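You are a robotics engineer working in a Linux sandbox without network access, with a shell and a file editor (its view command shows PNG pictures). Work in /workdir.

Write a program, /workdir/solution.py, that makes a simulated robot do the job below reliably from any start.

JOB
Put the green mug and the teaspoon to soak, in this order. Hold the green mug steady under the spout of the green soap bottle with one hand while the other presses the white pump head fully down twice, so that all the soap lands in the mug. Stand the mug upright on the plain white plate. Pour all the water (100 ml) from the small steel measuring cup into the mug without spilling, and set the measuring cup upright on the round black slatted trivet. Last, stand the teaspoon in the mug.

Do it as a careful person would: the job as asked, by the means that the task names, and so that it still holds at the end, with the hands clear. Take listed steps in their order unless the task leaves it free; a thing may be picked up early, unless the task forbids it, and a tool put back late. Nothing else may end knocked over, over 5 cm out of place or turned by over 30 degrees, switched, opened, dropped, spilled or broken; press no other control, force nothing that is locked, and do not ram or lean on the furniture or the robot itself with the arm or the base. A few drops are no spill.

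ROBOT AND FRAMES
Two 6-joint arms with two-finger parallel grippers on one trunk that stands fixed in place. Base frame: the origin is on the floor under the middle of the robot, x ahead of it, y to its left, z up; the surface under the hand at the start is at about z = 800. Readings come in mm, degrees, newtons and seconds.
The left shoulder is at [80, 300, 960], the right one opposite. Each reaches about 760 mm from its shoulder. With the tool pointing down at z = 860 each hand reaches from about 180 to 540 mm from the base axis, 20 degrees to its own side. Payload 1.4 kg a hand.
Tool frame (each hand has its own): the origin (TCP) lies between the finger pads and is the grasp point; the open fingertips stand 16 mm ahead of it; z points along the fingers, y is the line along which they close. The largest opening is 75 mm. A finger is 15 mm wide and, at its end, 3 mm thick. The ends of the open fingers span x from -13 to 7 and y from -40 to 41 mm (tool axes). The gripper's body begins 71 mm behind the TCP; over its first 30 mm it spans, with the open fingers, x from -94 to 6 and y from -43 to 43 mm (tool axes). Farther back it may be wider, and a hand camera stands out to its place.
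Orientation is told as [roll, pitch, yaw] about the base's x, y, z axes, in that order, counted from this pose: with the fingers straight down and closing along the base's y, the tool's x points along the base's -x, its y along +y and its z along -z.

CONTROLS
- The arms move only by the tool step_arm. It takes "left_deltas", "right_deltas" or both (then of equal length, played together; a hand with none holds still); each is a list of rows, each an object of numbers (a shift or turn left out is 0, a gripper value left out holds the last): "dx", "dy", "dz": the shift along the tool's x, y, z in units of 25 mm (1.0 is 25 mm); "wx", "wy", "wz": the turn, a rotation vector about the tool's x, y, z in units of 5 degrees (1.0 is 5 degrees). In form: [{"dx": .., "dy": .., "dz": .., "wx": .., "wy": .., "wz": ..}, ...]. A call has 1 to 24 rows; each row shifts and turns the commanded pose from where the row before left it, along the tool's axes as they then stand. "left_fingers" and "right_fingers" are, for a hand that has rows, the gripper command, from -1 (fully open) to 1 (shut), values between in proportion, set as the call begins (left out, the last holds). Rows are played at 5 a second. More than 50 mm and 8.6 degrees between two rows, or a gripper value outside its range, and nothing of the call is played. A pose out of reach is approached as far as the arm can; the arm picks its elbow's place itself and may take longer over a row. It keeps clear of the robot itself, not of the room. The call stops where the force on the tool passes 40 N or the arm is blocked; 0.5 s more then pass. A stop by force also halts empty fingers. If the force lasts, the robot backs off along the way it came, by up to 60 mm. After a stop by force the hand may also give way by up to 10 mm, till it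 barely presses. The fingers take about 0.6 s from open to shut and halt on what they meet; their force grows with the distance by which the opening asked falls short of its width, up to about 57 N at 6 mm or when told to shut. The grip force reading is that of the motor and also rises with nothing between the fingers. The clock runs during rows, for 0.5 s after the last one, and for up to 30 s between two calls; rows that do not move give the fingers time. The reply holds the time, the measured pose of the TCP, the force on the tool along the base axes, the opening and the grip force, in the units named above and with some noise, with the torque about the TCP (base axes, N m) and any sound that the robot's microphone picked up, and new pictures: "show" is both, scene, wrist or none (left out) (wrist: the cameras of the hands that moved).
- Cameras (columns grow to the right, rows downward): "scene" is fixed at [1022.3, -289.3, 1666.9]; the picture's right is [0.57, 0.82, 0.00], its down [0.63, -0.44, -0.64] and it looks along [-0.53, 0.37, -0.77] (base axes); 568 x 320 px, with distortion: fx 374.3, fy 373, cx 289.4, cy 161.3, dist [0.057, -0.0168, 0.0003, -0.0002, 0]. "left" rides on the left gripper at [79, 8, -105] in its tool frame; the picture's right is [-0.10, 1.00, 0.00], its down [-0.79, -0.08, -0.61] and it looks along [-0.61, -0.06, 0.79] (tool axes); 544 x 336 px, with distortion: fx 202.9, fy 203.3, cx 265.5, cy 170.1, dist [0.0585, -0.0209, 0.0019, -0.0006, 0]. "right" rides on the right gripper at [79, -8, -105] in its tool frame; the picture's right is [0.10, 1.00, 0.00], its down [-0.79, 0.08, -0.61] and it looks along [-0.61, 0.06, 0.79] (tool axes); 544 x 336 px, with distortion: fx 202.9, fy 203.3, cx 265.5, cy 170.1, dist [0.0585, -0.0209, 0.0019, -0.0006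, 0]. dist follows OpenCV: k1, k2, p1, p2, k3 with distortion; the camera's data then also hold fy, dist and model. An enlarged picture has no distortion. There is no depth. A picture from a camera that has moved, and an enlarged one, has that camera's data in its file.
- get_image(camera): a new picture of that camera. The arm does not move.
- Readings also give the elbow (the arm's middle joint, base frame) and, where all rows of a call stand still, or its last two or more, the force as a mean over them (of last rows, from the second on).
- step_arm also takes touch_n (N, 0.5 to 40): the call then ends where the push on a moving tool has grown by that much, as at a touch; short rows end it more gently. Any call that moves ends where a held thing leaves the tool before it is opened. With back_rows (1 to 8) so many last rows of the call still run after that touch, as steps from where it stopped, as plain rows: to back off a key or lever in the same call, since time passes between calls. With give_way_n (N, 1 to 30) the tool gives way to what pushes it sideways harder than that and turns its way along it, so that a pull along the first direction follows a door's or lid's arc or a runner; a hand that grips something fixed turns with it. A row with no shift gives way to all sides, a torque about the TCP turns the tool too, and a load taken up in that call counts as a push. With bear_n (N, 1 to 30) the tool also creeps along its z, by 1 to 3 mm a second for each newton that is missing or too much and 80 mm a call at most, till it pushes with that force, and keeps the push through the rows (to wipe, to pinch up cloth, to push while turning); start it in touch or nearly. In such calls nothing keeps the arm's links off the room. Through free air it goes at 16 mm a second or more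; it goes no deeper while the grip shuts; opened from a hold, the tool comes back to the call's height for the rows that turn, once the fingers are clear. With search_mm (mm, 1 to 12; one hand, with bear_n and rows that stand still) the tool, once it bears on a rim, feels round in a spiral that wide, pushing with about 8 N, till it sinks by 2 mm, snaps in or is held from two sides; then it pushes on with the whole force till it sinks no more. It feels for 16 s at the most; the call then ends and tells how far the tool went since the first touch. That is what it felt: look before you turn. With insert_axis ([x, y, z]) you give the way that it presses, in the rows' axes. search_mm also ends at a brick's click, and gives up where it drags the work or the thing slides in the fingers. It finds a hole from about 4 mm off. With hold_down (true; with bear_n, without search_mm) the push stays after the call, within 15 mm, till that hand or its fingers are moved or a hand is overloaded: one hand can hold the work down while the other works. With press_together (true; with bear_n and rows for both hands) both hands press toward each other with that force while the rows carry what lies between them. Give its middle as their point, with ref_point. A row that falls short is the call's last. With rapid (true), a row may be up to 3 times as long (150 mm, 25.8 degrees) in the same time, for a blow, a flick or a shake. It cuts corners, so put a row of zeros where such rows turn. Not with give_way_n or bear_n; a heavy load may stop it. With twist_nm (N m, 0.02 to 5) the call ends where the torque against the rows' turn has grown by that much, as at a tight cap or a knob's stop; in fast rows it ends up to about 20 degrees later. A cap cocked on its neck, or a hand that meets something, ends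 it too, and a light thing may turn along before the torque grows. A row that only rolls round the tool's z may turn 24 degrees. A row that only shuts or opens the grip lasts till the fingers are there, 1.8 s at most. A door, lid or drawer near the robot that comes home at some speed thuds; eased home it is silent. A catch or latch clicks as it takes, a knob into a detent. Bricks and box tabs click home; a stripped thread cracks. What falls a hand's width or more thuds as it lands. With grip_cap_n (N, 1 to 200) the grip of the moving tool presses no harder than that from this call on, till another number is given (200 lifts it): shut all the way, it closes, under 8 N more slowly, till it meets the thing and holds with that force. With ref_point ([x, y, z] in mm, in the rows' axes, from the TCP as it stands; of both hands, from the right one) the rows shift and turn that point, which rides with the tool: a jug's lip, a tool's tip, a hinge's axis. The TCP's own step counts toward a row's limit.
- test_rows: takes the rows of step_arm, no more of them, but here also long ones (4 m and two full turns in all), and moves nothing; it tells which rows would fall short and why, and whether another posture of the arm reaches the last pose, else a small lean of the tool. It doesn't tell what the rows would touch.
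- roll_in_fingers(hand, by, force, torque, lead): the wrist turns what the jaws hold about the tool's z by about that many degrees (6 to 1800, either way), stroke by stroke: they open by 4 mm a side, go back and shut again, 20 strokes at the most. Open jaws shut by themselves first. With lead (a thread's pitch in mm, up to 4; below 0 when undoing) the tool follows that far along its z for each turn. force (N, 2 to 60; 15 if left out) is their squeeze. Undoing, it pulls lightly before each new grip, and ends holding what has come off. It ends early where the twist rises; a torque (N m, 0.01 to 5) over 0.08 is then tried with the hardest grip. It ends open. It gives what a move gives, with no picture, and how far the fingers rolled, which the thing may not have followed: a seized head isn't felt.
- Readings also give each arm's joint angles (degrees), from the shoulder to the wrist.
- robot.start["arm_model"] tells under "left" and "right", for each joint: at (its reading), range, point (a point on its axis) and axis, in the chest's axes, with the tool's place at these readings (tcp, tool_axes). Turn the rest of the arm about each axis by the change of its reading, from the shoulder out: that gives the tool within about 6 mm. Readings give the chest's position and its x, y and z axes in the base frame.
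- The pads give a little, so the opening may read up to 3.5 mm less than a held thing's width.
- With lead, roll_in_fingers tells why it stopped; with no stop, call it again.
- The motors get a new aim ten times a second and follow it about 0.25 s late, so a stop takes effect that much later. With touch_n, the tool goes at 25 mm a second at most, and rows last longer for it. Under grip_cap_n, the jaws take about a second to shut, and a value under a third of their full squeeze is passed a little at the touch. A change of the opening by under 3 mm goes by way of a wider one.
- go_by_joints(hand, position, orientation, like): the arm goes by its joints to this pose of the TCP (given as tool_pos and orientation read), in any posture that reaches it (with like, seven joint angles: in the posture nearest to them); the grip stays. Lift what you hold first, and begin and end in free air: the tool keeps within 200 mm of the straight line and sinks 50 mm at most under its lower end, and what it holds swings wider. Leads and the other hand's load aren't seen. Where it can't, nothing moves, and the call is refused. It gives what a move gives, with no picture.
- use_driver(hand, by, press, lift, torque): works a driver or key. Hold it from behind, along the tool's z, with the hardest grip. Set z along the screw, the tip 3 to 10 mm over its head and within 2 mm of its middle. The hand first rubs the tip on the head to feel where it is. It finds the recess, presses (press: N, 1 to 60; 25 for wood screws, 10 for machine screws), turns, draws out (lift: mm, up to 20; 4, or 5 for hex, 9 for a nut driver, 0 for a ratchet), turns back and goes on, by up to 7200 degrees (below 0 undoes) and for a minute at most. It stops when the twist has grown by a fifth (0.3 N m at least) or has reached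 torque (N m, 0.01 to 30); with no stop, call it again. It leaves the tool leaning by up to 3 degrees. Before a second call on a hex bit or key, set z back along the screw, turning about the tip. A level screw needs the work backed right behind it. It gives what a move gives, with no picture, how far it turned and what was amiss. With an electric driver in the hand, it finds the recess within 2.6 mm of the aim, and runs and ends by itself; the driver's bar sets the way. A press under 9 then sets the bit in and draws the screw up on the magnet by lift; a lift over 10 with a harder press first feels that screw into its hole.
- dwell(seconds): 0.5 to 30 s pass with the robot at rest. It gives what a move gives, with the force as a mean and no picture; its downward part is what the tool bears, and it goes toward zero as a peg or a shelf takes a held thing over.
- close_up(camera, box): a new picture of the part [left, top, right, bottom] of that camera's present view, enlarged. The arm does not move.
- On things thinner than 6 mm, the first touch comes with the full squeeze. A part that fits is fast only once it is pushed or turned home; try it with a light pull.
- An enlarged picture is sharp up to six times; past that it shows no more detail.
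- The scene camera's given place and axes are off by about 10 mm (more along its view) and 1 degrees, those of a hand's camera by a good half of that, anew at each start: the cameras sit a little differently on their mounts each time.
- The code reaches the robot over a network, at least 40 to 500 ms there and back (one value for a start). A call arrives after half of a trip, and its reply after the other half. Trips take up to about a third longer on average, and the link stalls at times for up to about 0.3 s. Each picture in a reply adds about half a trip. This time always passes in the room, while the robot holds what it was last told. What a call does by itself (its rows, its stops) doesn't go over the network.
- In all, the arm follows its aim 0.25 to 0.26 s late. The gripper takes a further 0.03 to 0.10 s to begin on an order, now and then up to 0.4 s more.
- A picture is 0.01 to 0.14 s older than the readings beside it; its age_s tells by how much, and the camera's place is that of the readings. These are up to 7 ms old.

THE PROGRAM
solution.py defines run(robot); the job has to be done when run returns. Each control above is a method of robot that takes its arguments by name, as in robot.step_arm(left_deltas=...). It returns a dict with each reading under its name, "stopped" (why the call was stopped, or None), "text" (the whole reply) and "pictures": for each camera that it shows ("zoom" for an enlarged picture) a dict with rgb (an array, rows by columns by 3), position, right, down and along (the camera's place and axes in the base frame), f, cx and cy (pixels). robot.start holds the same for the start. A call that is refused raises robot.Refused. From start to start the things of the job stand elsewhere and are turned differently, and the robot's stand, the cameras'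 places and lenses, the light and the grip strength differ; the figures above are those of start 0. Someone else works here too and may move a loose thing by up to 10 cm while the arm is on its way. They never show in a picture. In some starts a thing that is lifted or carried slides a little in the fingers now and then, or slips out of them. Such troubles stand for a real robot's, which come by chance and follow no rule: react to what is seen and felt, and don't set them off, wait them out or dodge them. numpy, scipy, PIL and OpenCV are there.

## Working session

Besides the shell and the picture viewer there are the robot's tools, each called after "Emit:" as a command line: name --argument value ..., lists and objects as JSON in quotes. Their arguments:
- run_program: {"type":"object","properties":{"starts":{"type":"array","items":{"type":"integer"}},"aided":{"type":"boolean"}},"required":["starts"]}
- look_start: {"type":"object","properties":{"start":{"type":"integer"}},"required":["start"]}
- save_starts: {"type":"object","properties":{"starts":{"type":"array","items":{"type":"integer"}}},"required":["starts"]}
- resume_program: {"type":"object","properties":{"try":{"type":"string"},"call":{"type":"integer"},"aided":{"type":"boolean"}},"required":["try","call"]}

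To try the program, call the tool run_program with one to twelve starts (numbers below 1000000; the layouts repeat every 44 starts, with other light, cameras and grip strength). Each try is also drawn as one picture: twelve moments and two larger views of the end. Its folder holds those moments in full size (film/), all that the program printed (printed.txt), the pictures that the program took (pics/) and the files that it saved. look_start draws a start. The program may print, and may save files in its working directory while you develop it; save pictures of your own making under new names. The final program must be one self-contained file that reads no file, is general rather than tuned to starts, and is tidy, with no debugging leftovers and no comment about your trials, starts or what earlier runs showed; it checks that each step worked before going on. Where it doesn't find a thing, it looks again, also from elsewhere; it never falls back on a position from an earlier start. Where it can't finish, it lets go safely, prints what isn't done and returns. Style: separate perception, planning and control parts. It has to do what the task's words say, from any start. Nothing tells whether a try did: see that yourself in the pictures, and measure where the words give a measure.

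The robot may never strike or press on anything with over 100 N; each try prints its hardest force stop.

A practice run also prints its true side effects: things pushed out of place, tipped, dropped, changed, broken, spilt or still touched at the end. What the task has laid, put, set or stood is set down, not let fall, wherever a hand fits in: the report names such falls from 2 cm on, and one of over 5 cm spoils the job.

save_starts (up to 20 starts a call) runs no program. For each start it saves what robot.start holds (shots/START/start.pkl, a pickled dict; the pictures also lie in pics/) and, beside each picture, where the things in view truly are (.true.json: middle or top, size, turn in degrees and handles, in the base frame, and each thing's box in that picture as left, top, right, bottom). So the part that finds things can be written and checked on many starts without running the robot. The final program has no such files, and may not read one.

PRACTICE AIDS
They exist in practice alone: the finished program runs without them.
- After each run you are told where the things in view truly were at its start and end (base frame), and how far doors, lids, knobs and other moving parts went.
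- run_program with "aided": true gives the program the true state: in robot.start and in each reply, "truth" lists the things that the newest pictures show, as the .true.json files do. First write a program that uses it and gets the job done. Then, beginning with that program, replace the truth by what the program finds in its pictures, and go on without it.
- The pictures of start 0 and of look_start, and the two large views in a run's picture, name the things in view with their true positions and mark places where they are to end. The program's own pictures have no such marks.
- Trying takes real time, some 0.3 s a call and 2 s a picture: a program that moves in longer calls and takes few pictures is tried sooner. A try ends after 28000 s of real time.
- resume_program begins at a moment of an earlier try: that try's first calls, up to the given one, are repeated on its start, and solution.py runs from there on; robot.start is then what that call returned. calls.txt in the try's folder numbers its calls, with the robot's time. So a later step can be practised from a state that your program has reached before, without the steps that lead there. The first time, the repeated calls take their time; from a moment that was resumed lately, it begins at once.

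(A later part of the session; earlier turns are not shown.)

```bash
cd /workdir; cat src/a_models.py; sed -n 1,330p src/b_perception.py
```

```text
from a_geometry import *  # dev-only

# ---- Solids: upright drums (radius, bottom, top) and beads (x, y, z, radius). ----


def spaced(points, count):
    """Evenly spaced points on a line through the given ones."""
    points = np.asarray(points, float)
    way = np.r_[0.0, np.cumsum(length(np.diff(points, axis=0)))]
    return np.stack([np.interp(np.linspace(0.0, way[-1], count), way, column) for column in points.T], -1)


def beads(points, count, radius):
    return np.c_[spaced(points, count), np.full(count, float(radius))]


def arc(radius, height, first=-180.0, last=180.0):
    return radius * direction(np.linspace(first, last, 73)) + height * UP


def move_beads(poses, spheres):
    centres = carry(poses, spheres[..., :3])
    return np.concatenate([centres, np.broadcast_to(spheres[..., 3:], centres.shape[:-1] + (1,))], -1)


def finger_beads(opening, sign):
    ridges = (beads([(4, 2, 14), (4, 2, -64)], 6, 2), beads([(-5, 2, 14), (-58, 4, -42), (-92, 4, -54)], 8, 2),
              beads([(3, 5, -12), (3, 22, -54), (3, 22, -64)], 5, 3), beads([(-28, 8, -12), (-57, 16, -43), (-91, 21, -60)], 4, 3))
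    return (np.vstack(ridges) + [0, opening / 2.0, 0, 0]) * [1, sign, 1, 1]


PALM = np.vstack([beads([(-6, y, -78), (-82, y, -78)], 4, 14) for y in (-31, 0, 31)])
MOTOR = beads([(-44, 0, -108), (-44, 0, -166)], 3, 34)
CAMERA_STALK = np.vstack([beads([(0, 0, -117), (56, 0, -117)], 4, 12), [(84, 0, -113, 23)]])
LIMBS = ((4, beads([(0, 0, 20), (0, 0, 74)], 2, 42)), (2, beads([(0, 0, 0), (60, 0, 60)], 2, 46)),
         (2, beads([(95, 0, 60), (215, 0, 60)], 4, 36)), (1, beads([(0, 0, 60), (0, 0, 225)], 4, 42)))
FINGERTIP, PINCH = np.array([5.0, 0.0, 15.0]), np.array([0.0, 0.0, 8.0])
BEAM_MIDDLE, BEAM_HALF = np.array([40.0, 0.0, 755.0]), np.array([120.0, 435.0, 100.0])
MAST = (-35.0, 0.0, 30.0, 850.0, 2000.0)


def hand_parts(opening):
    """The convex parts of a hand, in its tool frame."""
    return [finger_beads(opening, 1), finger_beads(opening, -1), PALM, MOTOR, CAMERA_STALK]


def arm_parts(joints, side, opening):
    """The convex parts of a hand and its arm."""
    frames = link_poses(joints, side)
    return ([move_beads(frames[-1], part) for part in hand_parts(opening)]
            + [move_beads(frames[link], part) for link, part in LIMBS])


@dataclass
class Solid:
    drums: tuple = ()
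    beads: np.ndarray = field(default_factory=lambda: np.zeros((0, 4)))

    def parts(self):
        """The convex parts, each as beads."""
        drums = [np.vstack([beads(arc(radius, height), 13, 0)[1:] for height in (bottom, (bottom + top) / 2, top)])
                 for radius, bottom, top in self.drums]
        return drums + ([self.beads] if len(self.beads) else [])

    def filled(self):
        """All the beads, with big ones that fill the drums."""
        cores = [(0.0, 0.0, height, size) for radius, bottom, top in self.drums
                 for size in [min(radius, (top - bottom) / 2.0)] for height in (bottom + size, top - size)]
        return np.vstack(self.parts() + cores)


# Each thing's frame: origin under its axis (the spoon's: under its bowl), x toward its handle or spout.
MUG_RADIUS, MUG_HEIGHT, MUG_FLOOR = 39.0, 95.0, 6.0
CUP_RADIUS, CUP_HEIGHT = 39.0, 52.0
MUG_HANDLE = np.array([(42, 0, 80), (54, 0, 82), (65, 0, 76), (71, 0, 65), (71, 0, 52), (65, 0, 37), (54, 0, 25), (42, 0, 18)])
SPOON_HANDLE = np.array([(22, 0, 10), (37, 0, 13), (52, 0, 12), (72, 0, 7.2), (95, 0, 3.2), (116, 0, 2.8)])
SPOON_TIP = np.array([-23.0, 0.0, 8.0])
PUMP_TOP, NOZZLE = np.array([0.0, 0.0, 176.0]), np.array([71.0, 0.0, 153.0])
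PUMP_STROKE = 13.0
CARRIED = ("mug", "cup", "spoon")
# The upper faces of the supports: radii, and the heights at them.
PROFILES = {"plate": ((0.0, 62.0, 100.0), (6.5, 6.5, 19.0)), "trivet": ((0.0, 90.0), (18.0, 18.0))}

SOLIDS = {
    "mug": Solid(((MUG_RADIUS, 0, MUG_HEIGHT),), beads(MUG_HANDLE, 8, 8)),
    "cup": Solid(((CUP_RADIUS, 0, CUP_HEIGHT),), beads([(48, 0, 49), (117, 0, 49)], 6, 10)),
    "spoon": Solid((), np.vstack([beads(SPOON_HANDLE, 8, 4), beads([(-10, 0, 6), (10, 0, 6)], 2, 13)])),
    "bottle": Solid(((40, 0, 108), (17, 108, 176)), beads([(20, 0, 168), (71, 0, 168), (71, 0, 157)], 8, 4)),
    "plate": Solid(((100, 0, 20),)),
    "trivet": Solid(((90, 0, 18),)),
    "roll": Solid(((56, 0, 230),)),
    "jug": Solid(((62, 0, 145),)),
}
from a_models import *  # dev-only

# ======================================================================================
# PERCEPTION: outlines of the things, matched to pictures and fused in one belief
# ======================================================================================

# A mark is a point of a thing with what a picture should show there. Its columns: point (3),
# tangent (3), radius of the tube whose outline it lies on (signed), cue, weight.
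EDGE, GREEN, NOT_GREEN, DARK, PLAIN, BUSY = range(6)


def marks(points, count, radius=0.0, cue=EDGE, weight=1.0):
    """Marks along a line; with a radius, along both outlines of a tube round it."""
    cuts = spaced(points, 2 * count + 1)
    tangents = np.diff(cuts[::2], axis=0)
    rows = np.c_[cuts[1::2], tangents / length(tangents)[:, None]]
    return np.vstack([np.c_[rows, np.tile([offset, cue, weight], (count, 1))] for offset in {radius, -radius}])


def upright(bottom, top):
    return [(0, 0, bottom), (0, 0, top)]


def both_sides(points, count, **options):
    return [marks(np.asarray(points) * [1, sign, 1], count, **options) for sign in (1, -1)]


CUP_HANDLE_SIDE = np.array([(43, 7.3, 50.4), (85, 8.3, 50.4), (114, 9.8, 50.2), (122, 7.6, 50.3), (125.5, 2, 50.3)])
SPOON_BOWL_SIDE = np.array([(-23, 0, 9), (-21, 5.4, 9), (-14, 11, 8.5), (-4, 14, 8.4), (5, 14.6, 8.3), (13, 13, 8.4), (21.5, 6, 8.7)])

# For each thing: the marks that look alike from every side, and those that tell how it is turned.
MARKS = {
    "mug": ([marks(arc(37.4, 94.6), 28), marks(arc(37, 1.7), 20, weight=0.7), marks(upright(8, 90), 7, 38.4),
             *[marks(arc(35.5, z), 12, cue=GREEN) for z in (20, 47, 75)], marks(arc(18, 95), 6, cue=NOT_GREEN, weight=2)],
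            [marks(MUG_HANDLE, 10, 5.7), marks(MUG_HANDLE[1:-1], 8, cue=GREEN, weight=1.5)]),
    "cup": ([marks(arc(38.8, 52), 32), marks(upright(8, 48), 3, 36.8, weight=0.4), marks(arc(36.4, 0.5), 16, weight=0.3),
             marks(arc(20, 52), 6, cue=NOT_GREEN), marks(upright(15, 35), 3, 55, PLAIN, 0.4)],
            both_sides(CUP_HANDLE_SIDE, 10)),
    "spoon": ([marks(arc(6, 8), 5, cue=BUSY), marks(arc(42, 0), 8, cue=PLAIN, weight=0.5)],
              [*both_sides(SPOON_BOWL_SIDE, 10), marks(SPOON_HANDLE[:4], 6, 1.7), marks(SPOON_HANDLE[3:], 6, 2.9),
               marks(SPOON_HANDLE[1:], 5, 17, PLAIN, 0.5), marks([(130, -9, 3), (130, 9, 3)], 2, cue=PLAIN)]),
    "bottle": ([marks(upright(8, 96), 8, 39.3), marks(arc(38.4, 1), 20, weight=0.7), marks(arc(39.2, 100.5), 16, weight=0.3),
                marks(upright(120, 131), 2, 15.5), marks(arc(15, 175.5), 10, weight=0.5),
                *[marks(arc(r, z), 8, cue=GREEN) for r, z in ((36.5, 17), (36.5, 90), (24, 109), (10, 124))],
                marks(arc(7, 176), 4, cue=NOT_GREEN)],
               [marks([(17, 0, 167.8), (72, 0, 167.8)], 7, 3.0, weight=0.8), marks([(20, 0, 168), (70, 0, 168)], 4, cue=NOT_GREEN),
                *[marks(arc(40, z, -50, 50), 5, weight=0.7) for z in (29.5, 80)],
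                *both_sides([(24.6, 31.5, 33), (24.6, 31.5, 75)], 3, weight=0.7),
                *[marks(arc(39, z, -42, 42), 5, cue=NOT_GREEN) for z in (40, 68)], marks(arc(36.5, 54, 70, 290), 12, cue=GREEN)]),
    "plate": ([marks(arc(99.4, 19.2), 48), marks(arc(68, 19), 12, cue=PLAIN), marks(arc(30, 19), 5, cue=PLAIN)], []),
    "trivet": ([marks(arc(90.3, 16), 48), marks(arc(85, 18), 24, cue=DARK), marks(arc(25, 17), 8, cue=NOT_GREEN)], []),
    "roll": ([marks(arc(55.6, 230), 24), marks(arc(20, 229.5), 12), marks(upright(10, 225), 10, 55.5), marks(arc(55.7, 0), 16),
              marks(upright(40, 150), 5, 25, PLAIN)], []),
    "jug": ([marks(arc(60, 145), 28), marks(upright(10, 70), 4, 52), marks(upright(70, 135), 4, 56.5),
             marks(arc(50, 1), 20), marks(arc(30, 100), 6, cue=NOT_GREEN)], []),
}
CORES = {"mug": (35.0, 4.0, 92.0), "cup": (35.0, 4.0, 49.0), "bottle": (36.0, 4.0, 97.0)}


@dataclass
class Outline:
    marks: np.ndarray
    core: tuple = None

    @classmethod
    def of(cls, name, body=True, turned=True, on_table=True):
        rows = np.vstack(MARKS[name][0] * body + MARKS[name][1] * turned).astype(np.float32)
        return cls(rows if on_table else rows[rows[:, 7] != PLAIN], CORES.get(name))

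    @classmethod
    def of_fingers(cls, opening):
        outer = np.array([(6, 3.1, 12), (6, 5, 0), (6, 8.4, -15), (6, 14.9, -30), (6, 21.2, -45), (6, 24.2, -54)])
        inner = np.array([(-7, 0.2, 14), (-20, 0.7, 2), (-35, 1.8, -14), (-48, 2.6, -29)])
        apart = [0, opening / 2.0, 0]
        return cls(np.vstack(both_sides(outer + apart, 12) + both_sides(inner + apart, 9)).astype(np.float32))

    def behind_core(self, points, rays):
        """Which points the thing's own body hides."""
        if self.core is None:
            return np.zeros(points.shape[:-1], bool)
        radius, bottom, top = self.core
        x, y, z = np.moveaxis(points, -1, 0)
        dx, dy, dz = np.moveaxis(rays, -1, 0)
        a, b = dx * dx + dy * dy + 1e-6, x * dx + y * dy
        root = np.sqrt(np.maximum(b * b - a * (x * x + y * y - radius ** 2), 0.0))
        dz = np.where(dz == 0, 1e-6, dz)
        low, high = (bottom - z) / dz, (top - z) / dz
        enter = np.maximum(np.maximum((-b - root) / a, np.minimum(low, high)), 0.0)
        return enter < np.minimum((-b + root) / a, np.maximum(low, high))


def camera_pose(picture):
    pose = shift(picture["position"])
    axes = np.stack([picture[axis] for axis in ("right", "down", "along")], -1)
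    pose[:3, :3] = Rotation.from_matrix(axes).as_matrix()
    return pose


def pinhole(picture, f, centre, size):
    """The picture as a plain pinhole camera would have taken it, and where it has content."""
    lens = np.array([[picture["f"], 0, picture["cx"]], [0, picture.get("fy", picture["f"]), picture["cy"]], [0, 0, 1]])
    plain = np.array([[f, 0, centre[0]], [0, f, centre[1]], [0, 0, 1]])
    u, v = cv2.initUndistortRectifyMap(lens, np.asarray(picture.get("dist", np.zeros(5))), None, plain, size, cv2.CV_32FC1)
    height, width = picture["rgb"].shape[:2]
    inset = np.minimum(np.minimum(u, width - 1 - u), np.minimum(v, height - 1 - v))
    return cv2.remap(picture["rgb"], u, v, cv2.INTER_LINEAR, borderMode=cv2.BORDER_REPLICATE), np.maximum(inset, 0.0)


def ramp(values, low, high):
    return np.clip((values - low) / (high - low), 0.0, 1.0)


class View:
    """Pictures from one place, joined and turned into maps of the cues."""

    def __init__(self, camera, pictures):
        self.camera, self.f = camera, float(pictures[0]["f"])
        corners = np.array([(np.array([(0, 0), p["rgb"].shape[1::-1]]) - (p["cx"], p["cy"])) * self.f / p["f"] for p in pictures])
        self.centre = -corners[:, 0].min(0)
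        self.size = tuple(int(n) for n in corners[:, 1].max(0) + self.centre)
        total, share = np.zeros(self.size[::-1] + (3,), np.float32), np.zeros(self.size[::-1], np.float32)
        for picture in pictures:
            rgb, inset = pinhole(picture, self.f, self.centre, self.size)
            total += rgb * (inset + 1e-4)[..., None]
            share += inset + 1e-4
        self.rgb = (total / share[..., None]).astype(np.uint8)
        self.blank = share < 2.5
        self.cover = np.where(self.blank, 0, np.inf).astype(np.float32)
        self._find_cues()

    def _find_cues(self):
        smooth = cv2.GaussianBlur(self.rgb.astype(np.float32), (0, 0), 0.9)
        gx, gy = (cv2.Sobel(smooth, cv2.CV_32F, *order, scale=0.125) for order in ((1, 0), (0, 1)))
        power, doubled = cv2.cartToPolar((gx * gx - gy * gy).mean(-1), 2.0 * (gx * gy).mean(-1))
        slope = np.sqrt(power)
        grain = float(np.clip(np.percentile(slope[::3, ::3], 35), 0.35, 1.2))
        dx, dy = (np.int16(50.0 * part) for part in cv2.polarToCart(slope, doubled / 2.0))
        ridge = cv2.Canny(dx, dy, 90.0 * grain, 140.0 * grain, L2gradient=True) > 0
        strength = (ridge * slope / (slope + 4.0 * grain)).astype(np.float32)
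        self._edges, self._blurred = cv2.merge(cv2.polarToCart(strength, doubled)), (None, None)

        red, green, blue = cv2.split(smooth + 6.0)
        bright, dim = np.maximum(np.maximum(red, green), blue), np.minimum(np.minimum(red, green), blue)
        white = np.percentile(bright[::3, ::3], 92)
        greenness = ramp(1.0 - np.maximum(red, blue) / green, 0.08, 0.22)
        calm = 1.0 - ramp(cv2.blur(slope, (3, 3)), 2.0 + 2.0 * grain, 5.0 + 3.0 * grain)
        plain = calm * ramp(bright / white, 0.33, 0.48) * ramp(dim / bright, 0.7, 0.78)
        cues = [np.ones_like(red), greenness, 1.0 - greenness, 1.0 - ramp(bright / white, 0.6, 0.8), plain, 1.0 - calm]
        self.cues = np.stack([np.uint8(255.0 * cue) for cue in cues], -1)

    def edges(self, blur):
        """Thin edges as vectors of twice their normal's angle, spread over some pixels."""
        blur = 1.5 ** round(np.log(blur) / np.log(1.5))
        if self._blurred[0] != blur:
            self._blurred = blur, cv2.GaussianBlur(self._edges, (0, 0), blur) * np.float32(2.5 * blur)
        return self._blurred[1]

    def pixels(self, points):
        """Pixels of points that are given in the camera's frame."""
        return points[..., :2] * (self.f / np.maximum(points[..., 2:], 10.0)) + self.centre.astype(points.dtype)

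    def cells(self, pixels):
        u, v = (np.clip(pixels[..., i] + 0.5, 0, self.size[i] - 1).astype(np.int32) for i in (0, 1))
        return v, u

    def hide(self, parts):
        """Note the convex parts (in the camera's frame) that may stand before a thing."""
        self.cover.fill(np.inf)
        rim = direction(np.arange(0.0, 360.0, 45.0))
        for part in sorted(parts, key=lambda part: -part[:, 2].mean()):
            part = part[part[:, 2] > 15.0]
            if len(part):
                points = (part[:, None, :3] + (part[:, None, 3:] + 2.0) * rim).reshape(-1, 3)
                hull = cv2.convexHull(np.int32(np.clip(self.pixels(points), -5000, 5000)))
                cv2.fillConvexPoly(self.cover, hull, float(part[:, 2].mean()))
        self.cover[self.blank] = 0.0

    def project(self, outline, poses):
        """Pixels, normals and depths of the marks, and which of them face the camera."""
        poses = poses.astype(np.float32) if len(poses) > 10 else poses
        points, tangents, radii = outline.marks[:, :3], outline.marks[:, 3:6], outline.marks[:, 6:7]
        rays = inverse(poses)[:, None, :3, 3] - points
        across = np.cross(tangents, rays)
        distance = np.sqrt((across * across).sum(-1, keepdims=True)) + 1e-6
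        across /= distance
        sine = np.clip(radii / distance, -0.9, 0.9)
        normals = np.sqrt(1.0 - sine * sine) * across + sine * np.cross(across, tangents)
        points = points + radii * normals
        rotations = np.swapaxes(poses[:, :3, :3], 1, 2)
        inside = points @ rotations + poses[:, None, :3, 3]
        normals = (normals @ rotations)[..., :2]
        normals /= np.sqrt((normals * normals).sum(-1, keepdims=True)) + 1e-9
        return self.pixels(inside), normals, inside[..., 2], ~outline.behind_core(points, rays)

    def strength(self, cells, normals, blur):
        """How strong an edge with these normals lies at these cells; negative for one that crosses."""
        field, (x, y) = self.edges(blur)[cells], np.moveaxis(normals, -1, 0)
        return np.clip(field[..., 0] * (x * x - y * y) + field[..., 1] * 2.0 * x * y, -0.5, 0.8)

    def judge(self, outline, poses, blur):
        """For each pose: how well what is seen of the thing fits (about 0 to 1), and how much is seen."""
        cue, weights = outline.marks[:, 7].astype(int), outline.marks[:, 8]
        fits, shares = [], []
        for chunk in np.array_split(poses, 1 + len(poses) * len(cue) // 100000):
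            pixels, normals, depths, facing = self.project(outline, chunk)
            cells = self.cells(pixels)
            seen = weights * (facing & (self.cover[cells] > np.maximum(depths, 0.0)) & (depths > 20.0))
            edge, colour = seen * (cue == EDGE), seen * (cue != EDGE)
            fit = (edge * self.strength(cells, normals, blur)).sum(1) / (0.8 * edge.sum(1) + 1.0)
            fits.append(fit - (colour * (1.0 - self.cues[cells + (cue,)] / np.float32(255))).sum(1) / (colour.sum(1) + 1.0))
            shares.append(seen.sum(1) / np.maximum((weights * facing).sum(1), 0.6 * weights.sum()))
        return np.concatenate(fits), np.concatenate(shares)


def evidence(fit, share):
    return share * (fit - 0.15)


@dataclass
class Match:
    """A thing's pose in one view, as a twist from the expected one."""
    step: np.ndarray
    information: np.ndarray
    fit: float
    share: float
    surprise: float


def normal_motion(view, outline, pose, step):
    """The marks at a pose, and how far each moves across its edge for each part of a twist."""
    pixels, normals, depths, facing = view.project(outline, pose @ twist(step + np.vstack([np.zeros(6), 0.01 * np.eye(6)])))
    seen = facing[0] & (view.cover[view.cells(pixels[0])] > np.maximum(depths[0], 0.0)) & (depths[0] > 20.0)
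    seen &= outline.marks[:, 7] == EDGE
    jacobian = ((pixels[1:] - pixels[0]) * normals[0]).sum(-1).T / 0.01
    return pixels[0][seen], normals[0][seen], depths[0][seen], outline.marks[seen, 8], jacobian[seen]


def refine(view, outline, pose, prior, step):
    """Pull the outline onto the nearest edges."""
    offsets, information = np.arange(-8.0, 8.5, 0.5), np.zeros((6, 6))
    for width in (3.0, 2.5, 2.0, 1.6, 1.4, 1.4):
        pixels, normals, depths, weights, jacobian = normal_motion(view, outline, pose, step)
        cells = view.cells(pixels[:, None] + offsets[:, None] * normals[:, None])
        pull = np.maximum(view.strength(cells, normals[:, None], 0.7), 0.0) ** 2 * np.exp(-0.5 * (offsets / width) ** 2)
        total = pull.sum(1) + 1e-9
        variance = (0.7 ** 2 + (0.7 * view.f / depths) ** 2) * max(1.0, len(pixels) / 16.0)
        weighted = jacobian.T * (weights * total / (total + 0.3) / variance)
        information = weighted @ jacobian
        step = step + np.linalg.solve(information + prior, weighted @ (pull @ offsets / total) - prior @ step)
    fit, share = view.judge(outline, (pose @ twist(step))[None], 1.5)
    return Match(step, information, float(fit[0]), float(share[0]), float(step @ prior @ step))


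def match(view, outline, pose, spread, rng):
    """The best fit among the poses that a covariance round the expected one allows."""
    root, prior = np.linalg.cholesky(spread), np.linalg.inv(spread)
    jacobian = normal_motion(view, outline, pose, np.zeros(6))[-1]
    doubt = np.sqrt(((jacobian @ root) ** 2).sum(1).mean()) if len(jacobian) else 0.0
    best, scale = np.zeros((1, 6)), 1.3
    while doubt * scale > 1.2:
        count = int(np.clip(60.0 * doubt * scale, 150, 1500))
        tries = np.vstack([best, best[np.arange(count) % len(best)] + scale * rng.standard_normal((count, 6))])
        merit = evidence(*view.judge(outline, pose @ twist(tries @ root.T), np.clip(doubt * scale / 3.5, 1.5, 6.0)))
        best, scale = tries[np.argsort(0.006 * (tries ** 2).sum(1) - merit)[:20]], 0.5 * scale
    found = [refine(view, outline, pose, prior, step) for step in np.vstack([np.zeros(6), best[:3] @ root.T])[:1 + 3 * (len(best) > 1)]]
    return max(found, key=lambda m: evidence(m.fit, m.share) - 0.006 * m.surprise)


class Belief:
    """A Kalman filter over the errors of cameras and arms and over the poses of the things.

    Each block of the state has six numbers. A thing's block is a twist from its anchor, which lies
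    in the base frame or, while the thing is held, in the tool frame of its holder.
    """

    ARM_DOUBT = {"offset": [0.7, 0.7, 0.7, 3.5, 1.5, 1.5], "base": [15, 8, 10, 0.2, 0.2, 0.2],
                 "mount": [4.5, 4.5, 4.5, 0.5, 0.5, 0.5], "slack": [0.12, 0.15, 0.15, 0.25, 0.25, 0.25]}
    MATCH_FLOOR = np.diag(np.square([0.6, 0.6, 0.6, 0.6, 0.6, 1.0]))

    def __init__(self, start):
        doubts = {"scene": [10, 10, 16, 1, 1, 1], **{name: np.ones(6) for name in SOLIDS},
                  **{(side, part): doubt for side in SIDES for part, doubt in self.ARM_DOUBT.items()}}
        self.block = {key: slice(6 * i, 6 * i + 6) for i, key in enumerate(doubts)}
        self.state = np.zeros(6 * len(doubts))
        self.spread = np.diag(np.square(np.concatenate(list(doubts.values()))))
        self.anchor, self.holder = {}, {}
        self.scene = camera_pose(start["pictures"]["scene"])
        self.joints = {side: read_joints(start, side) for side in SIDES}
        self.opening = {side: start[side + "_gripper_width"] for side in SIDES}
        self.mount = {}
        for side in SIDES:
            read = forward(self.joints[side], side)
            self.mount[side] = inverse(read) @ camera_pose(start["pictures"][side])
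            self.tell(lambda x: self.tool(side, x)[..., :3, 3] - read[:3, 3], [6.0, 6.0, 6.0])

    def _part(self, key, x):
        return (self.state if x is None else x)[..., self.block[key]]

    def model_joints(self, side, x=None):
        """The angles at which the links truly stand."""
        return self.joints[side] + self._part((side, "offset"), x) + self._part((side, "slack"), x)

    def base(self, side, x=None):
        return shift(arm_root(side)) @ twist(self._part((side, "base"), x)) @ shift(-arm_root(side))

    def tool(self, side, x=None):
        return self.base(side, x) @ forward(self.model_joints(side, x), side)

    def camera(self, camera, x=None):
        if camera == "scene":
            return self.scene @ twist(self._part("scene", x))
        return self.tool(camera, x) @ self.mount[camera] @ twist(self._part((camera, "mount"), x))

    def local(self, name, x=None):
        """A thing's pose in its holder's tool frame, or in the base frame if it has no holder."""
        return self.anchor[name] @ twist(self._part(name, x))

    def pose(self, name, x=None):
        return self.tool(self.holder[name], x) @ self.local(name, x) if name in self.holder else self.local(name, x)

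    def parts(self, without=()):
        """The convex parts of the arms and of the things."""
        arms = [move_beads(self.base(side), part) for side in SIDES
                for part in arm_parts(self.model_joints(side), side, self.opening[side])]
        return arms + [move_beads(self.pose(name), part) for name in self.anchor if name not in without
                       for part in SOLIDS[name].parts()]

    def _neighbours(self):
        return self.state + np.vstack([np.zeros_like(self.state), 0.01 * np.eye(len(self.state))])
```

```bash
cd /workdir; sed -n 330,700p src/b_perception.py
```

```text
    def linearise(self, function):
        """A pose that depends on the state, and how it twists as the state changes."""
        poses = function(self._neighbours())
        return poses[0], untwist(inverse(poses[0]) @ poses[1:]).T / 0.01

    def doubt(self, function):
        """The standard deviations of a pose that depends on the state."""
        jacobian = self.linearise(function)[1]
        return np.sqrt(np.diag(jacobian @ self.spread @ jacobian.T))

    def _update(self, jacobian, information, pull):
        cross = self.spread @ jacobian.T
        gain = cross @ np.linalg.inv(np.eye(len(pull)) + information @ jacobian @ cross)
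        self.state = self.state + gain @ pull
        spread = self.spread - gain @ information @ cross.T
        self.spread = (spread + spread.T) / 2.0

    def tell(self, function, doubt):
        """Take in that a function of the state is zero, within these standard deviations."""
        values, information = function(self._neighbours()), np.diag(1.0 / np.square(doubt))
        self._update((values[1:] - values[0]).T / 0.01, information, -information @ values[0])

    def absorb(self, jacobian, found):
        """Take in a match of the pose that has this jacobian."""
        pull = (np.linalg.inv(jacobian @ self.spread @ jacobian.T) + found.information) @ found.step
        damping = np.linalg.inv(np.eye(6) + found.information @ self.MATCH_FLOOR)
        self._update(jacobian, damping @ found.information, damping @ pull)

    def loosen(self, key, doubt):
        self.spread[self.block[key], self.block[key]] += np.diag(np.square(doubt))

    def shake(self, name, doubt):
        """A thing may have shifted: on the table, or (in the tool's axes) between the fingers."""
        change, local = np.eye(6), self.local(name)
        if name in self.holder:
            change = untwist(inverse(local) @ twist(0.01 * change) @ local).T / 0.01
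        self.spread[self.block[name], self.block[name]] += change @ np.diag(np.square(doubt)) @ change.T

    def define(self, name, function, doubt, holder=None):
        """Give a thing a new pose, as a function of the state, with some more doubt."""
        self.anchor[name], jacobian = self.linearise(function)
        change = np.eye(len(self.state))
        change[self.block[name]] = jacobian
        self.spread = change @ self.spread @ change.T
        self.state[self.block[name]] = 0.0
        self.loosen(name, doubt)
        self.holder.pop(name, None)
        if holder:
            self.holder[name] = holder

    def place(self, name, pose, doubt, holder=None):
        self.define(name, lambda x: np.tile(pose, (len(x), 1, 1)), doubt, holder)

    def hold(self, name, side, pose, doubt):
        """A hand holds a thing; its pose and the doubt are in the tool's frame."""
        self.place(name, pose, np.full(6, 0.3), side)
        self.shake(name, doubt)

    def forget(self, name):
        self.anchor.pop(name, None)
        self.holder.pop(name, None)

    def read(self, reply):
        for side in SIDES:
            self.arm_moved(side, read_joints(reply, side), reply[side + "_gripper_width"])

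    def arm_moved(self, side, joints, opening):
        """The play in an arm's joints changes as it moves."""
        block, moved = self.block[side, "slack"], np.abs(joints - self.joints[side]).max()
        keep = np.exp(-moved / 40.0) * (1.0 - 0.1 * min(moved, 1.0))
        self.state[block] *= keep
        self.spread[block] *= keep
        self.spread[:, block] *= keep
        self.loosen((side, "slack"), np.sqrt(1.0 - keep ** 2) * np.array(self.ARM_DOUBT["slack"]))
        self.joints[side], self.opening[side] = joints, opening


def shoulder_distance(spots):
    return np.min([length(spots - arm_root(side)[:2]) for side in SIDES], axis=0)


def peaks(spots, merit, apart, count):
    """The best spots that lie some way from each other."""
    order, chosen = np.argsort(-merit), []
    while len(order) and len(chosen) < count:
        chosen.append(order[0])
        order = order[length(spots[order] - spots[order[0]]) > apart]
    return chosen


class Table:
    """A map of the table within reach: where it is, where it is bare, and where something unknown lies."""

    STEP, CLUTTER_HEIGHT, SPECK_AREA = 5.0, 150.0, 750.0
    CORNER = np.array([100.0, -950.0])
    GRID = CORNER + STEP * np.moveaxis(np.mgrid[:170, :380], 0, -1)
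    IN_REACH = shoulder_distance(GRID) < 880.0

    def __init__(self):
        self.inside = self.IN_REACH
        self._room = np.zeros(self.inside.shape, np.float32)
        self._clutter = np.full(self.inside.shape, 999.0, np.float32)

    def survey(self, view, eye, shading):
        """Map it from a view in which the known things and the arms have been hidden; shadows lie under some beads."""
        cells = view.cells(view.pixels(carry(eye, np.dstack([self.GRID, np.full(self.inside.shape, TABLE_Z)]))))
        known, colour = np.isfinite(view.cover[cells]), view.rgb[cells].astype(float) + 1.0
        plain = (view.cues[cells][..., PLAIN] > 128) & ~known
        light = colour.mean(-1)
        top = np.median(colour[plain & (light >= np.percentile(light[plain], 75))], axis=0)
        ratio = colour / top
        alike = plain & (ratio.min(-1) > 0.68) & (ratio.min(-1) > 0.9 * ratio.max(-1))
        count, labels = cv2.connectedComponents(np.uint8(self._grow(alike, -6.0)), connectivity=4)
        bright = np.bincount(labels[ratio.min(-1) > 0.88], minlength=count)[1:]
        bare = self._grow(np.isin(labels, 1 + np.flatnonzero(bright > 0.1 * bright.max())), 6.0)
        hull = cv2.fillConvexPoly(np.zeros(bare.shape, np.uint8), cv2.convexHull(cv2.findNonZero(np.uint8(bare))), 1) > 0
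        shaded = np.zeros(hull.shape, bool)
        shaded[self._cells(shading)] = True
        strange = self._grow(hull, -15.0) & ~alike & ~self._grow(known, 20.0) & ~self._grow(shaded, 45.0)
        labels = cv2.connectedComponents(np.uint8(self._grow(self._grow(strange, -6.0), 6.0)))[1]
        strange = (labels > 0) & (np.bincount(labels.ravel())[labels] * self.STEP ** 2 > self.SPECK_AREA) | view.blank[cells]
        self.inside = self._grow(hull, 15.0) & self.IN_REACH
        self._clutter = self._distance(strange & (np.cumsum(bare, axis=0) * self.STEP > 60.0))
        self._room = self._distance(~hull | strange)

    def _distance(self, mask):
        return np.minimum(cv2.distanceTransform(np.uint8(~mask), cv2.DIST_L2, 5), 200.0) * self.STEP

    def _grow(self, mask, by):
        return self._distance(mask) <= by if by > 0 else self._distance(~mask) > -by

    def _cells(self, points):
        index = np.int32((points[..., :2] - self.CORNER) / self.STEP + 0.5)
        return tuple(np.clip(index[..., i], 0, self.inside.shape[i] - 1) for i in (0, 1))

    def spots(self, near=None, within=np.inf):
        return self.GRID[self.inside & (True if near is None else length(self.GRID - near[:2]) < within)]

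    def room(self, points):
        """How far these points lie from the table's edge and from unknown things."""
        return self._room[self._cells(points)]

    def clutter_distance(self, points):
        return np.hypot(self._clutter[self._cells(points)], np.maximum(points[..., 2] - TABLE_Z - self.CLUTTER_HEIGHT, 0.0))


class Sight:
    """Takes pictures, finds the things in them and keeps the belief up to date."""

    ORDER = ("bottle", "trivet", "plate", "mug", "roll", "jug", "cup", "spoon")
    FIT = {"mug": 0.45, "cup": 0.42, "spoon": 0.38, "bottle": 0.42, "plate": 0.25, "trivet": 0.55, "roll": 0.33, "jug": 0.33}
    FIRST_FIT = {"mug": 0.5, "cup": 0.55, "spoon": 0.5, "bottle": 0.45, "plate": 0.45, "trivet": 0.7, "roll": 0.55, "jug": 0.62}
    SLID_FIT = {"mug": 0.52, "cup": 0.55, "spoon": 0.62}
    WORK_RADIUS, PICKING_REACH, TOO_NEAR = 530.0, 740.0, 100.0
    DETAIL = {"mug": 0.45, "cup": 0.45, "spoon": 0.62, "bottle": 0.42}
    YAWS = np.arange(0.0, 360.0, 4.0)
    GRAZING = np.sin(np.radians(24.0))

    def __init__(self, robot, belief):
        self.robot, self.belief = robot, belief
        self.table, self.rng = Table(), np.random.default_rng(0)
        self.turn_votes, self.decoys = {}, {name: [] for name in SOLIDS}

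    def rest(self, seconds):
        self.belief.read(self.robot.dwell(seconds=seconds))

    def hand_view(self, side):
        self.rest(0.5)
        return View(side, [self.robot.get_image(camera=side)["pictures"][side]])

    def _zoom(self, centre, part):
        """An enlarged part of the scene camera's picture."""
        size = np.array(self.robot.start["pictures"]["scene"]["rgb"].shape[1::-1])
        corner = np.clip(np.asarray(centre) - part / 2.0, 0.0, 1.0 - part)
        box = [int(round(n)) for n in np.r_[corner * size, (corner + part) * size]]
        return self.robot.close_up(camera="scene", box=box)["pictures"]["zoom"]

    def overview(self):
        return View("scene", [self._zoom((u, v), 0.4) for u in (0.2, 0.5, 0.8) for v in (0.2, 0.5, 0.8)])

    def scene_view(self, point, reach):
        """The scene camera's view of what lies within some reach of a point."""
        picture, inside = self.robot.start["pictures"]["scene"], carry(inverse(self.belief.camera("scene")), point)
        size, scale = np.array(picture["rgb"].shape[1::-1]), picture["f"] / inside[2]
        centre = (inside[:2] * scale + (picture["cx"], picture["cy"])) / size
        return View("scene", [self._zoom(centre, float(np.clip(2.0 * reach * scale / size[1], 0.2, 0.5)))])

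    def _match(self, view, outline, function):
        pose, jacobian = self.belief.linearise(function)
        spread = jacobian @ self.belief.spread @ jacobian.T + 1e-6 * np.eye(6)
        return match(view, outline, pose, spread, self.rng), jacobian

    def _hide(self, view, without=()):
        eye = inverse(self.belief.camera(view.camera))
        view.hide([move_beads(eye, part) for part in self.belief.parts(without)])
        return eye

    def _hide_others(self, view, name):
        return self._hide(view, (name, "plate", "trivet"))

    def _outline(self, name):
        return Outline.of(name, turned=name not in self.turn_votes, on_table=name not in self.belief.holder and on_table(self.belief.pose(name)))

    def _match_thing(self, view, name):
        self._hide_others(view, name)
        return self._match(view, self._outline(name), lambda x: inverse(self.belief.camera(view.camera, x)) @ self.belief.pose(name, x))

    def see_fingers(self, view):
        """Learn how a hand's camera sits on its mount from the fingers in its picture."""
        belief, side = self.belief, view.camera
        view.hide([])
        found, jacobian = self._match(view, Outline.of_fingers(belief.opening[side]),
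                                      lambda x: inverse(belief.camera(side, x)) @ belief.tool(side, x))
        if found.fit > 0.6:
            belief.absorb(jacobian, found)
        return found.fit > 0.6

    def see(self, view, name, shifted=None, fits=FIT):
        """Look for a thing where it is believed to be: True, False, or None if the view can't tell.

        With shifted, it may lie off by about that much.
        """
        if shifted is not None:
            spread = self.belief.spread.copy()
            self.belief.shake(name, shifted)
            verdict = self.see(view, name, fits=fits)
            self.belief.spread = self.belief.spread if verdict else spread
            return verdict
        belief = self.belief
        expected = self._hide_others(view, name) @ belief.pose(name)
        detail = view.f / max(expected[2, 3], 1.0) / self.DETAIL.get(name, 0.35)
        if view.judge(self._outline(name), expected[None], 1.5)[1][0] < 0.25 or detail < 0.7:
            return None
        found, jacobian = self._match_thing(view, name)
        self.last = found  # dev-only
        if found.share < (0.3 if name in belief.holder else 0.4):
            return None
        if found.fit < fits[name] or found.surprise > 25.0:
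            gone = found.fit < 0.6 * self.FIT[name] or found.surprise > 25.0
            return False if gone and detail > 1.0 and found.share > 0.6 and expected[2, 3] > self.TOO_NEAR else None
        belief.absorb(jacobian, found)
        if name in self.turn_votes:
            self._vote_on_turn(view, name)
        return True

    def _vote_on_turn(self, view, name):
        """Add up over views where a thing's handle or spout points, till one way stands out."""
        belief = self.belief
        poses = inverse(belief.camera(view.camera)) @ belief.pose(name) @ turn("z", self.YAWS)
        blur = np.clip(1.5 * view.f / poses[0, 2, 3], 1.5, 3.0)
        votes = self.turn_votes[name] = self.turn_votes[name] + evidence(*view.judge(Outline.of(name, body=False), poses, blur))
        best = self.YAWS[votes.argmax()]
        if votes.max() > max(votes[np.abs(wrap(self.YAWS - best)) > 25.0].max(), 0.0) + 0.3:
            del self.turn_votes[name]
            belief.define(name, lambda x: belief.local(name, x) @ turn("z", best), [0, 0, 0, 0, 0, 4.0])
            self.see(view, name)

    def track(self, view, name, steady=False):
        """Like see, but follow a thing that has slid in the fingers or been moved on the table, unless it is steady."""
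        belief = self.belief
        if steady:
            return self.see(view, name) or None
        if name in belief.holder:
            return (self.see(view, name, [1.5, 0.5, 1.5, 1.0, 2.0, 1.0])
                    or self.see(view, name, [7.0, 1.5, 7.0, 3.0, 10.0, 3.0], self.SLID_FIT))
        place, turns = belief.pose(name)[:3, 3], bool(MARKS[name][1])
        verdict = self.see(view, name, [0.6, 0.6, 0.0, 0.0, 0.0, 0.6 * turns])
        sight_line = belief.camera(view.camera)[:3, 3] - place
        if verdict or sight_line[2] < self.GRAZING * length(sight_line):
            return verdict or None
        if self.see(view, name, [6.0, 6.0, 1.0, 0.5, 0.5, 6.0 * turns], self.FIRST_FIT | self.SLID_FIT):
            return True
        return None if verdict is None else self.find(view, name, self.table.spots(place, 135.0))

    def track_all(self, view, names=ORDER, steady=()):
        return {name: self.track(view, name, name in steady) for name in self.ORDER if name in names and name in self.belief.anchor}

    def choose_hold(self, views, name, poses, doubt):
        """Take the one among these poses in the tool's frame that a held thing shows."""
        belief, merits = self.belief, []
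        for pose in poses:
            belief.hold(name, belief.holder[name], pose, doubt)
            found = [self._match_thing(view, name)[0] for view in views]
            merits.append(sum(evidence(one.fit, one.share) - 0.006 * one.surprise for one in found))
        self.results = merits  # dev-only
        belief.hold(name, belief.holder[name], poses[int(np.argmax(merits))], doubt)
        for view in views:
            self.see(view, name)

    def spoon_stands(self, view):
        """Whether the spoon's handle shows over the rim of the mug."""
        mug = self._hide(view, ("mug", "plate")) @ self.belief.pose("mug")
        outline = Outline(marks([(0, 0, -22), (0, 0, 38)], 14, 2.6).astype(np.float32), None)
        around, skew, lean = (grid.ravel() for grid in np.mgrid[:360:3.0, -30:31:15.0, 14:39:6.0])
        poses = mug @ turn("z", around) @ shift([MUG_RADIUS - 6.0, 0.0, MUG_HEIGHT]) @ turn("z", skew) @ turn("y", lean)
        spread = np.diag(np.square([1.5, 1.5, 0.1, 3.0, 3.0, 0.1]))
        best = poses[peaks(poses[:, :3, 3], evidence(*view.judge(outline, poses, 1.5)), 5.0, 6)]
        found = max((match(view, outline, pose, spread, self.rng) for pose in best), key=lambda one: evidence(one.fit, one.share))
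        self.last, self.best = found, best  # dev-only
        return found.fit > 0.55 and found.share > 0.7

    def _ground(self, points):
        """How high over the table a thing would rest at these places."""
        heights = np.zeros(points.shape[:-1])
        for name in PROFILES.keys() & self.belief.anchor.keys():
            heights = np.maximum(heights, np.interp(length((points - self.belief.pose(name)[:3, 3])[..., :2]), *PROFILES[name], right=0.0))
        return heights

    def _resting(self, name, spots, yaws):
        poses = standing(spots[..., 0], spots[..., 1], yaws).reshape(-1, 4, 4)
        if name in CARRIED:
            near, far = (self._ground(carry(poses, [along, 0.0, 0.0])) for along in (0.0, 110.0 * (name == "spoon")))
            poses = poses @ shift(np.outer(near, UP)) @ turn("y", np.degrees(np.arctan2(near - far, 110.0)))
        return poses

    def _candidates(self, view, name, spots):
        """The best poses among these spots: first by the round body alone, then in every turn."""
        eye = self._hide_others(view, name)
        poses = eye @ self._resting(name, spots, 0.0)
        blur = np.clip(3.0 * view.f / np.median(length(poses[:, :3, 3])), 1.5, 5.0)
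        fit, share = view.judge(Outline.of(name, turned=False), poses, blur)
        merit = np.where(share > 0.3, np.sqrt(share) * (fit + 0.5), -9.0)
        spots = spots[peaks(spots, merit, *((6.0, 250) if name == "spoon" else (15.0, 20)))]
        poses = self._resting(name, spots[:, None], self.YAWS if MARKS[name][1] else np.zeros(1))
        merit = evidence(*view.judge(Outline.of(name), eye @ poses, blur))
        poses = poses[peaks(carry(poses, [60.0, 0, 0]), merit, 15.0, 6)]
        spread = np.diag(np.square([4.0, 4.0, 4.0, 1.0, 1.0, 3.0]))
        return [(pose, match(view, Outline.of(name), eye @ pose, spread, self.rng)) for pose in poses]

    def find(self, view, name, spots):
        """Search these spots for a thing; if it is there, the belief has it from now on."""
        belief = self.belief
        for other in set(belief.anchor) - set(belief.holder) - {name}:
            stacked = {name, other} & set(CARRIED) and {name, other} & set(PROFILES)
            if SOLIDS[other].drums and not stacked:
                room = SOLIDS[other].drums[0][0] + (SOLIDS[name].drums[0][0] if SOLIDS[name].drums else 15.0)
                spots = spots[length(spots - belief.pose(other)[:2, 3]) > room - 12.0]
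        if not len(spots):
            return False
        pose, found = max(self._candidates(view, name, spots), key=lambda pair: evidence(pair[1].fit, pair[1].share))
        self.last = self.first = found  # dev-only
        if found.fit < self.FIRST_FIT[name] or found.share < 0.4:
            return False
        rocking = 1.0 + 8.0 * (name == "spoon" and not on_table(pose))
        belief.place(name, pose @ twist(found.step * [1, 1, 0, 0, 0, 1]),
                     [25.0, 25.0, 0.3 * rocking, 0.3 * rocking, 0.3 * rocking, 8.0 if name == "spoon" else 0.1])
        if name in CORES:
            self.turn_votes[name] = np.zeros(len(self.YAWS))
        self.see(view, name)
        return True

    def likely_spots(self, name):
        """The things of the job stand round the bottle; where a look-alike was found, the thing is not."""
        if name == "roll":
            return self.table.GRID[self.table.IN_REACH]
        known = "bottle" in self.belief.anchor
        spots = self.table.spots(self.belief.pose("bottle")[:3, 3], self.WORK_RADIUS) if known else self.table.spots()
        for decoy in self.decoys[name]:
            spots = spots[length(spots - decoy[:2]) > 45.0]
        return spots[shoulder_distance(spots) < self.PICKING_REACH] if name in CARRIED else spots

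    def find_missing(self, view, names):
        """Search a view for those of the things that are not known yet."""
        for name in self.ORDER:
            if name in names and name not in self.belief.anchor:
                self.find(view, name, self.likely_spots(name))

    def map_table(self, view):
        things = [move_beads(self.belief.pose(name), SOLIDS[name].filled()) for name in CARRIED if name in self.belief.anchor]
        self.table.survey(view, self._hide(view), np.vstack(things + [np.zeros((0, 4))]))
```

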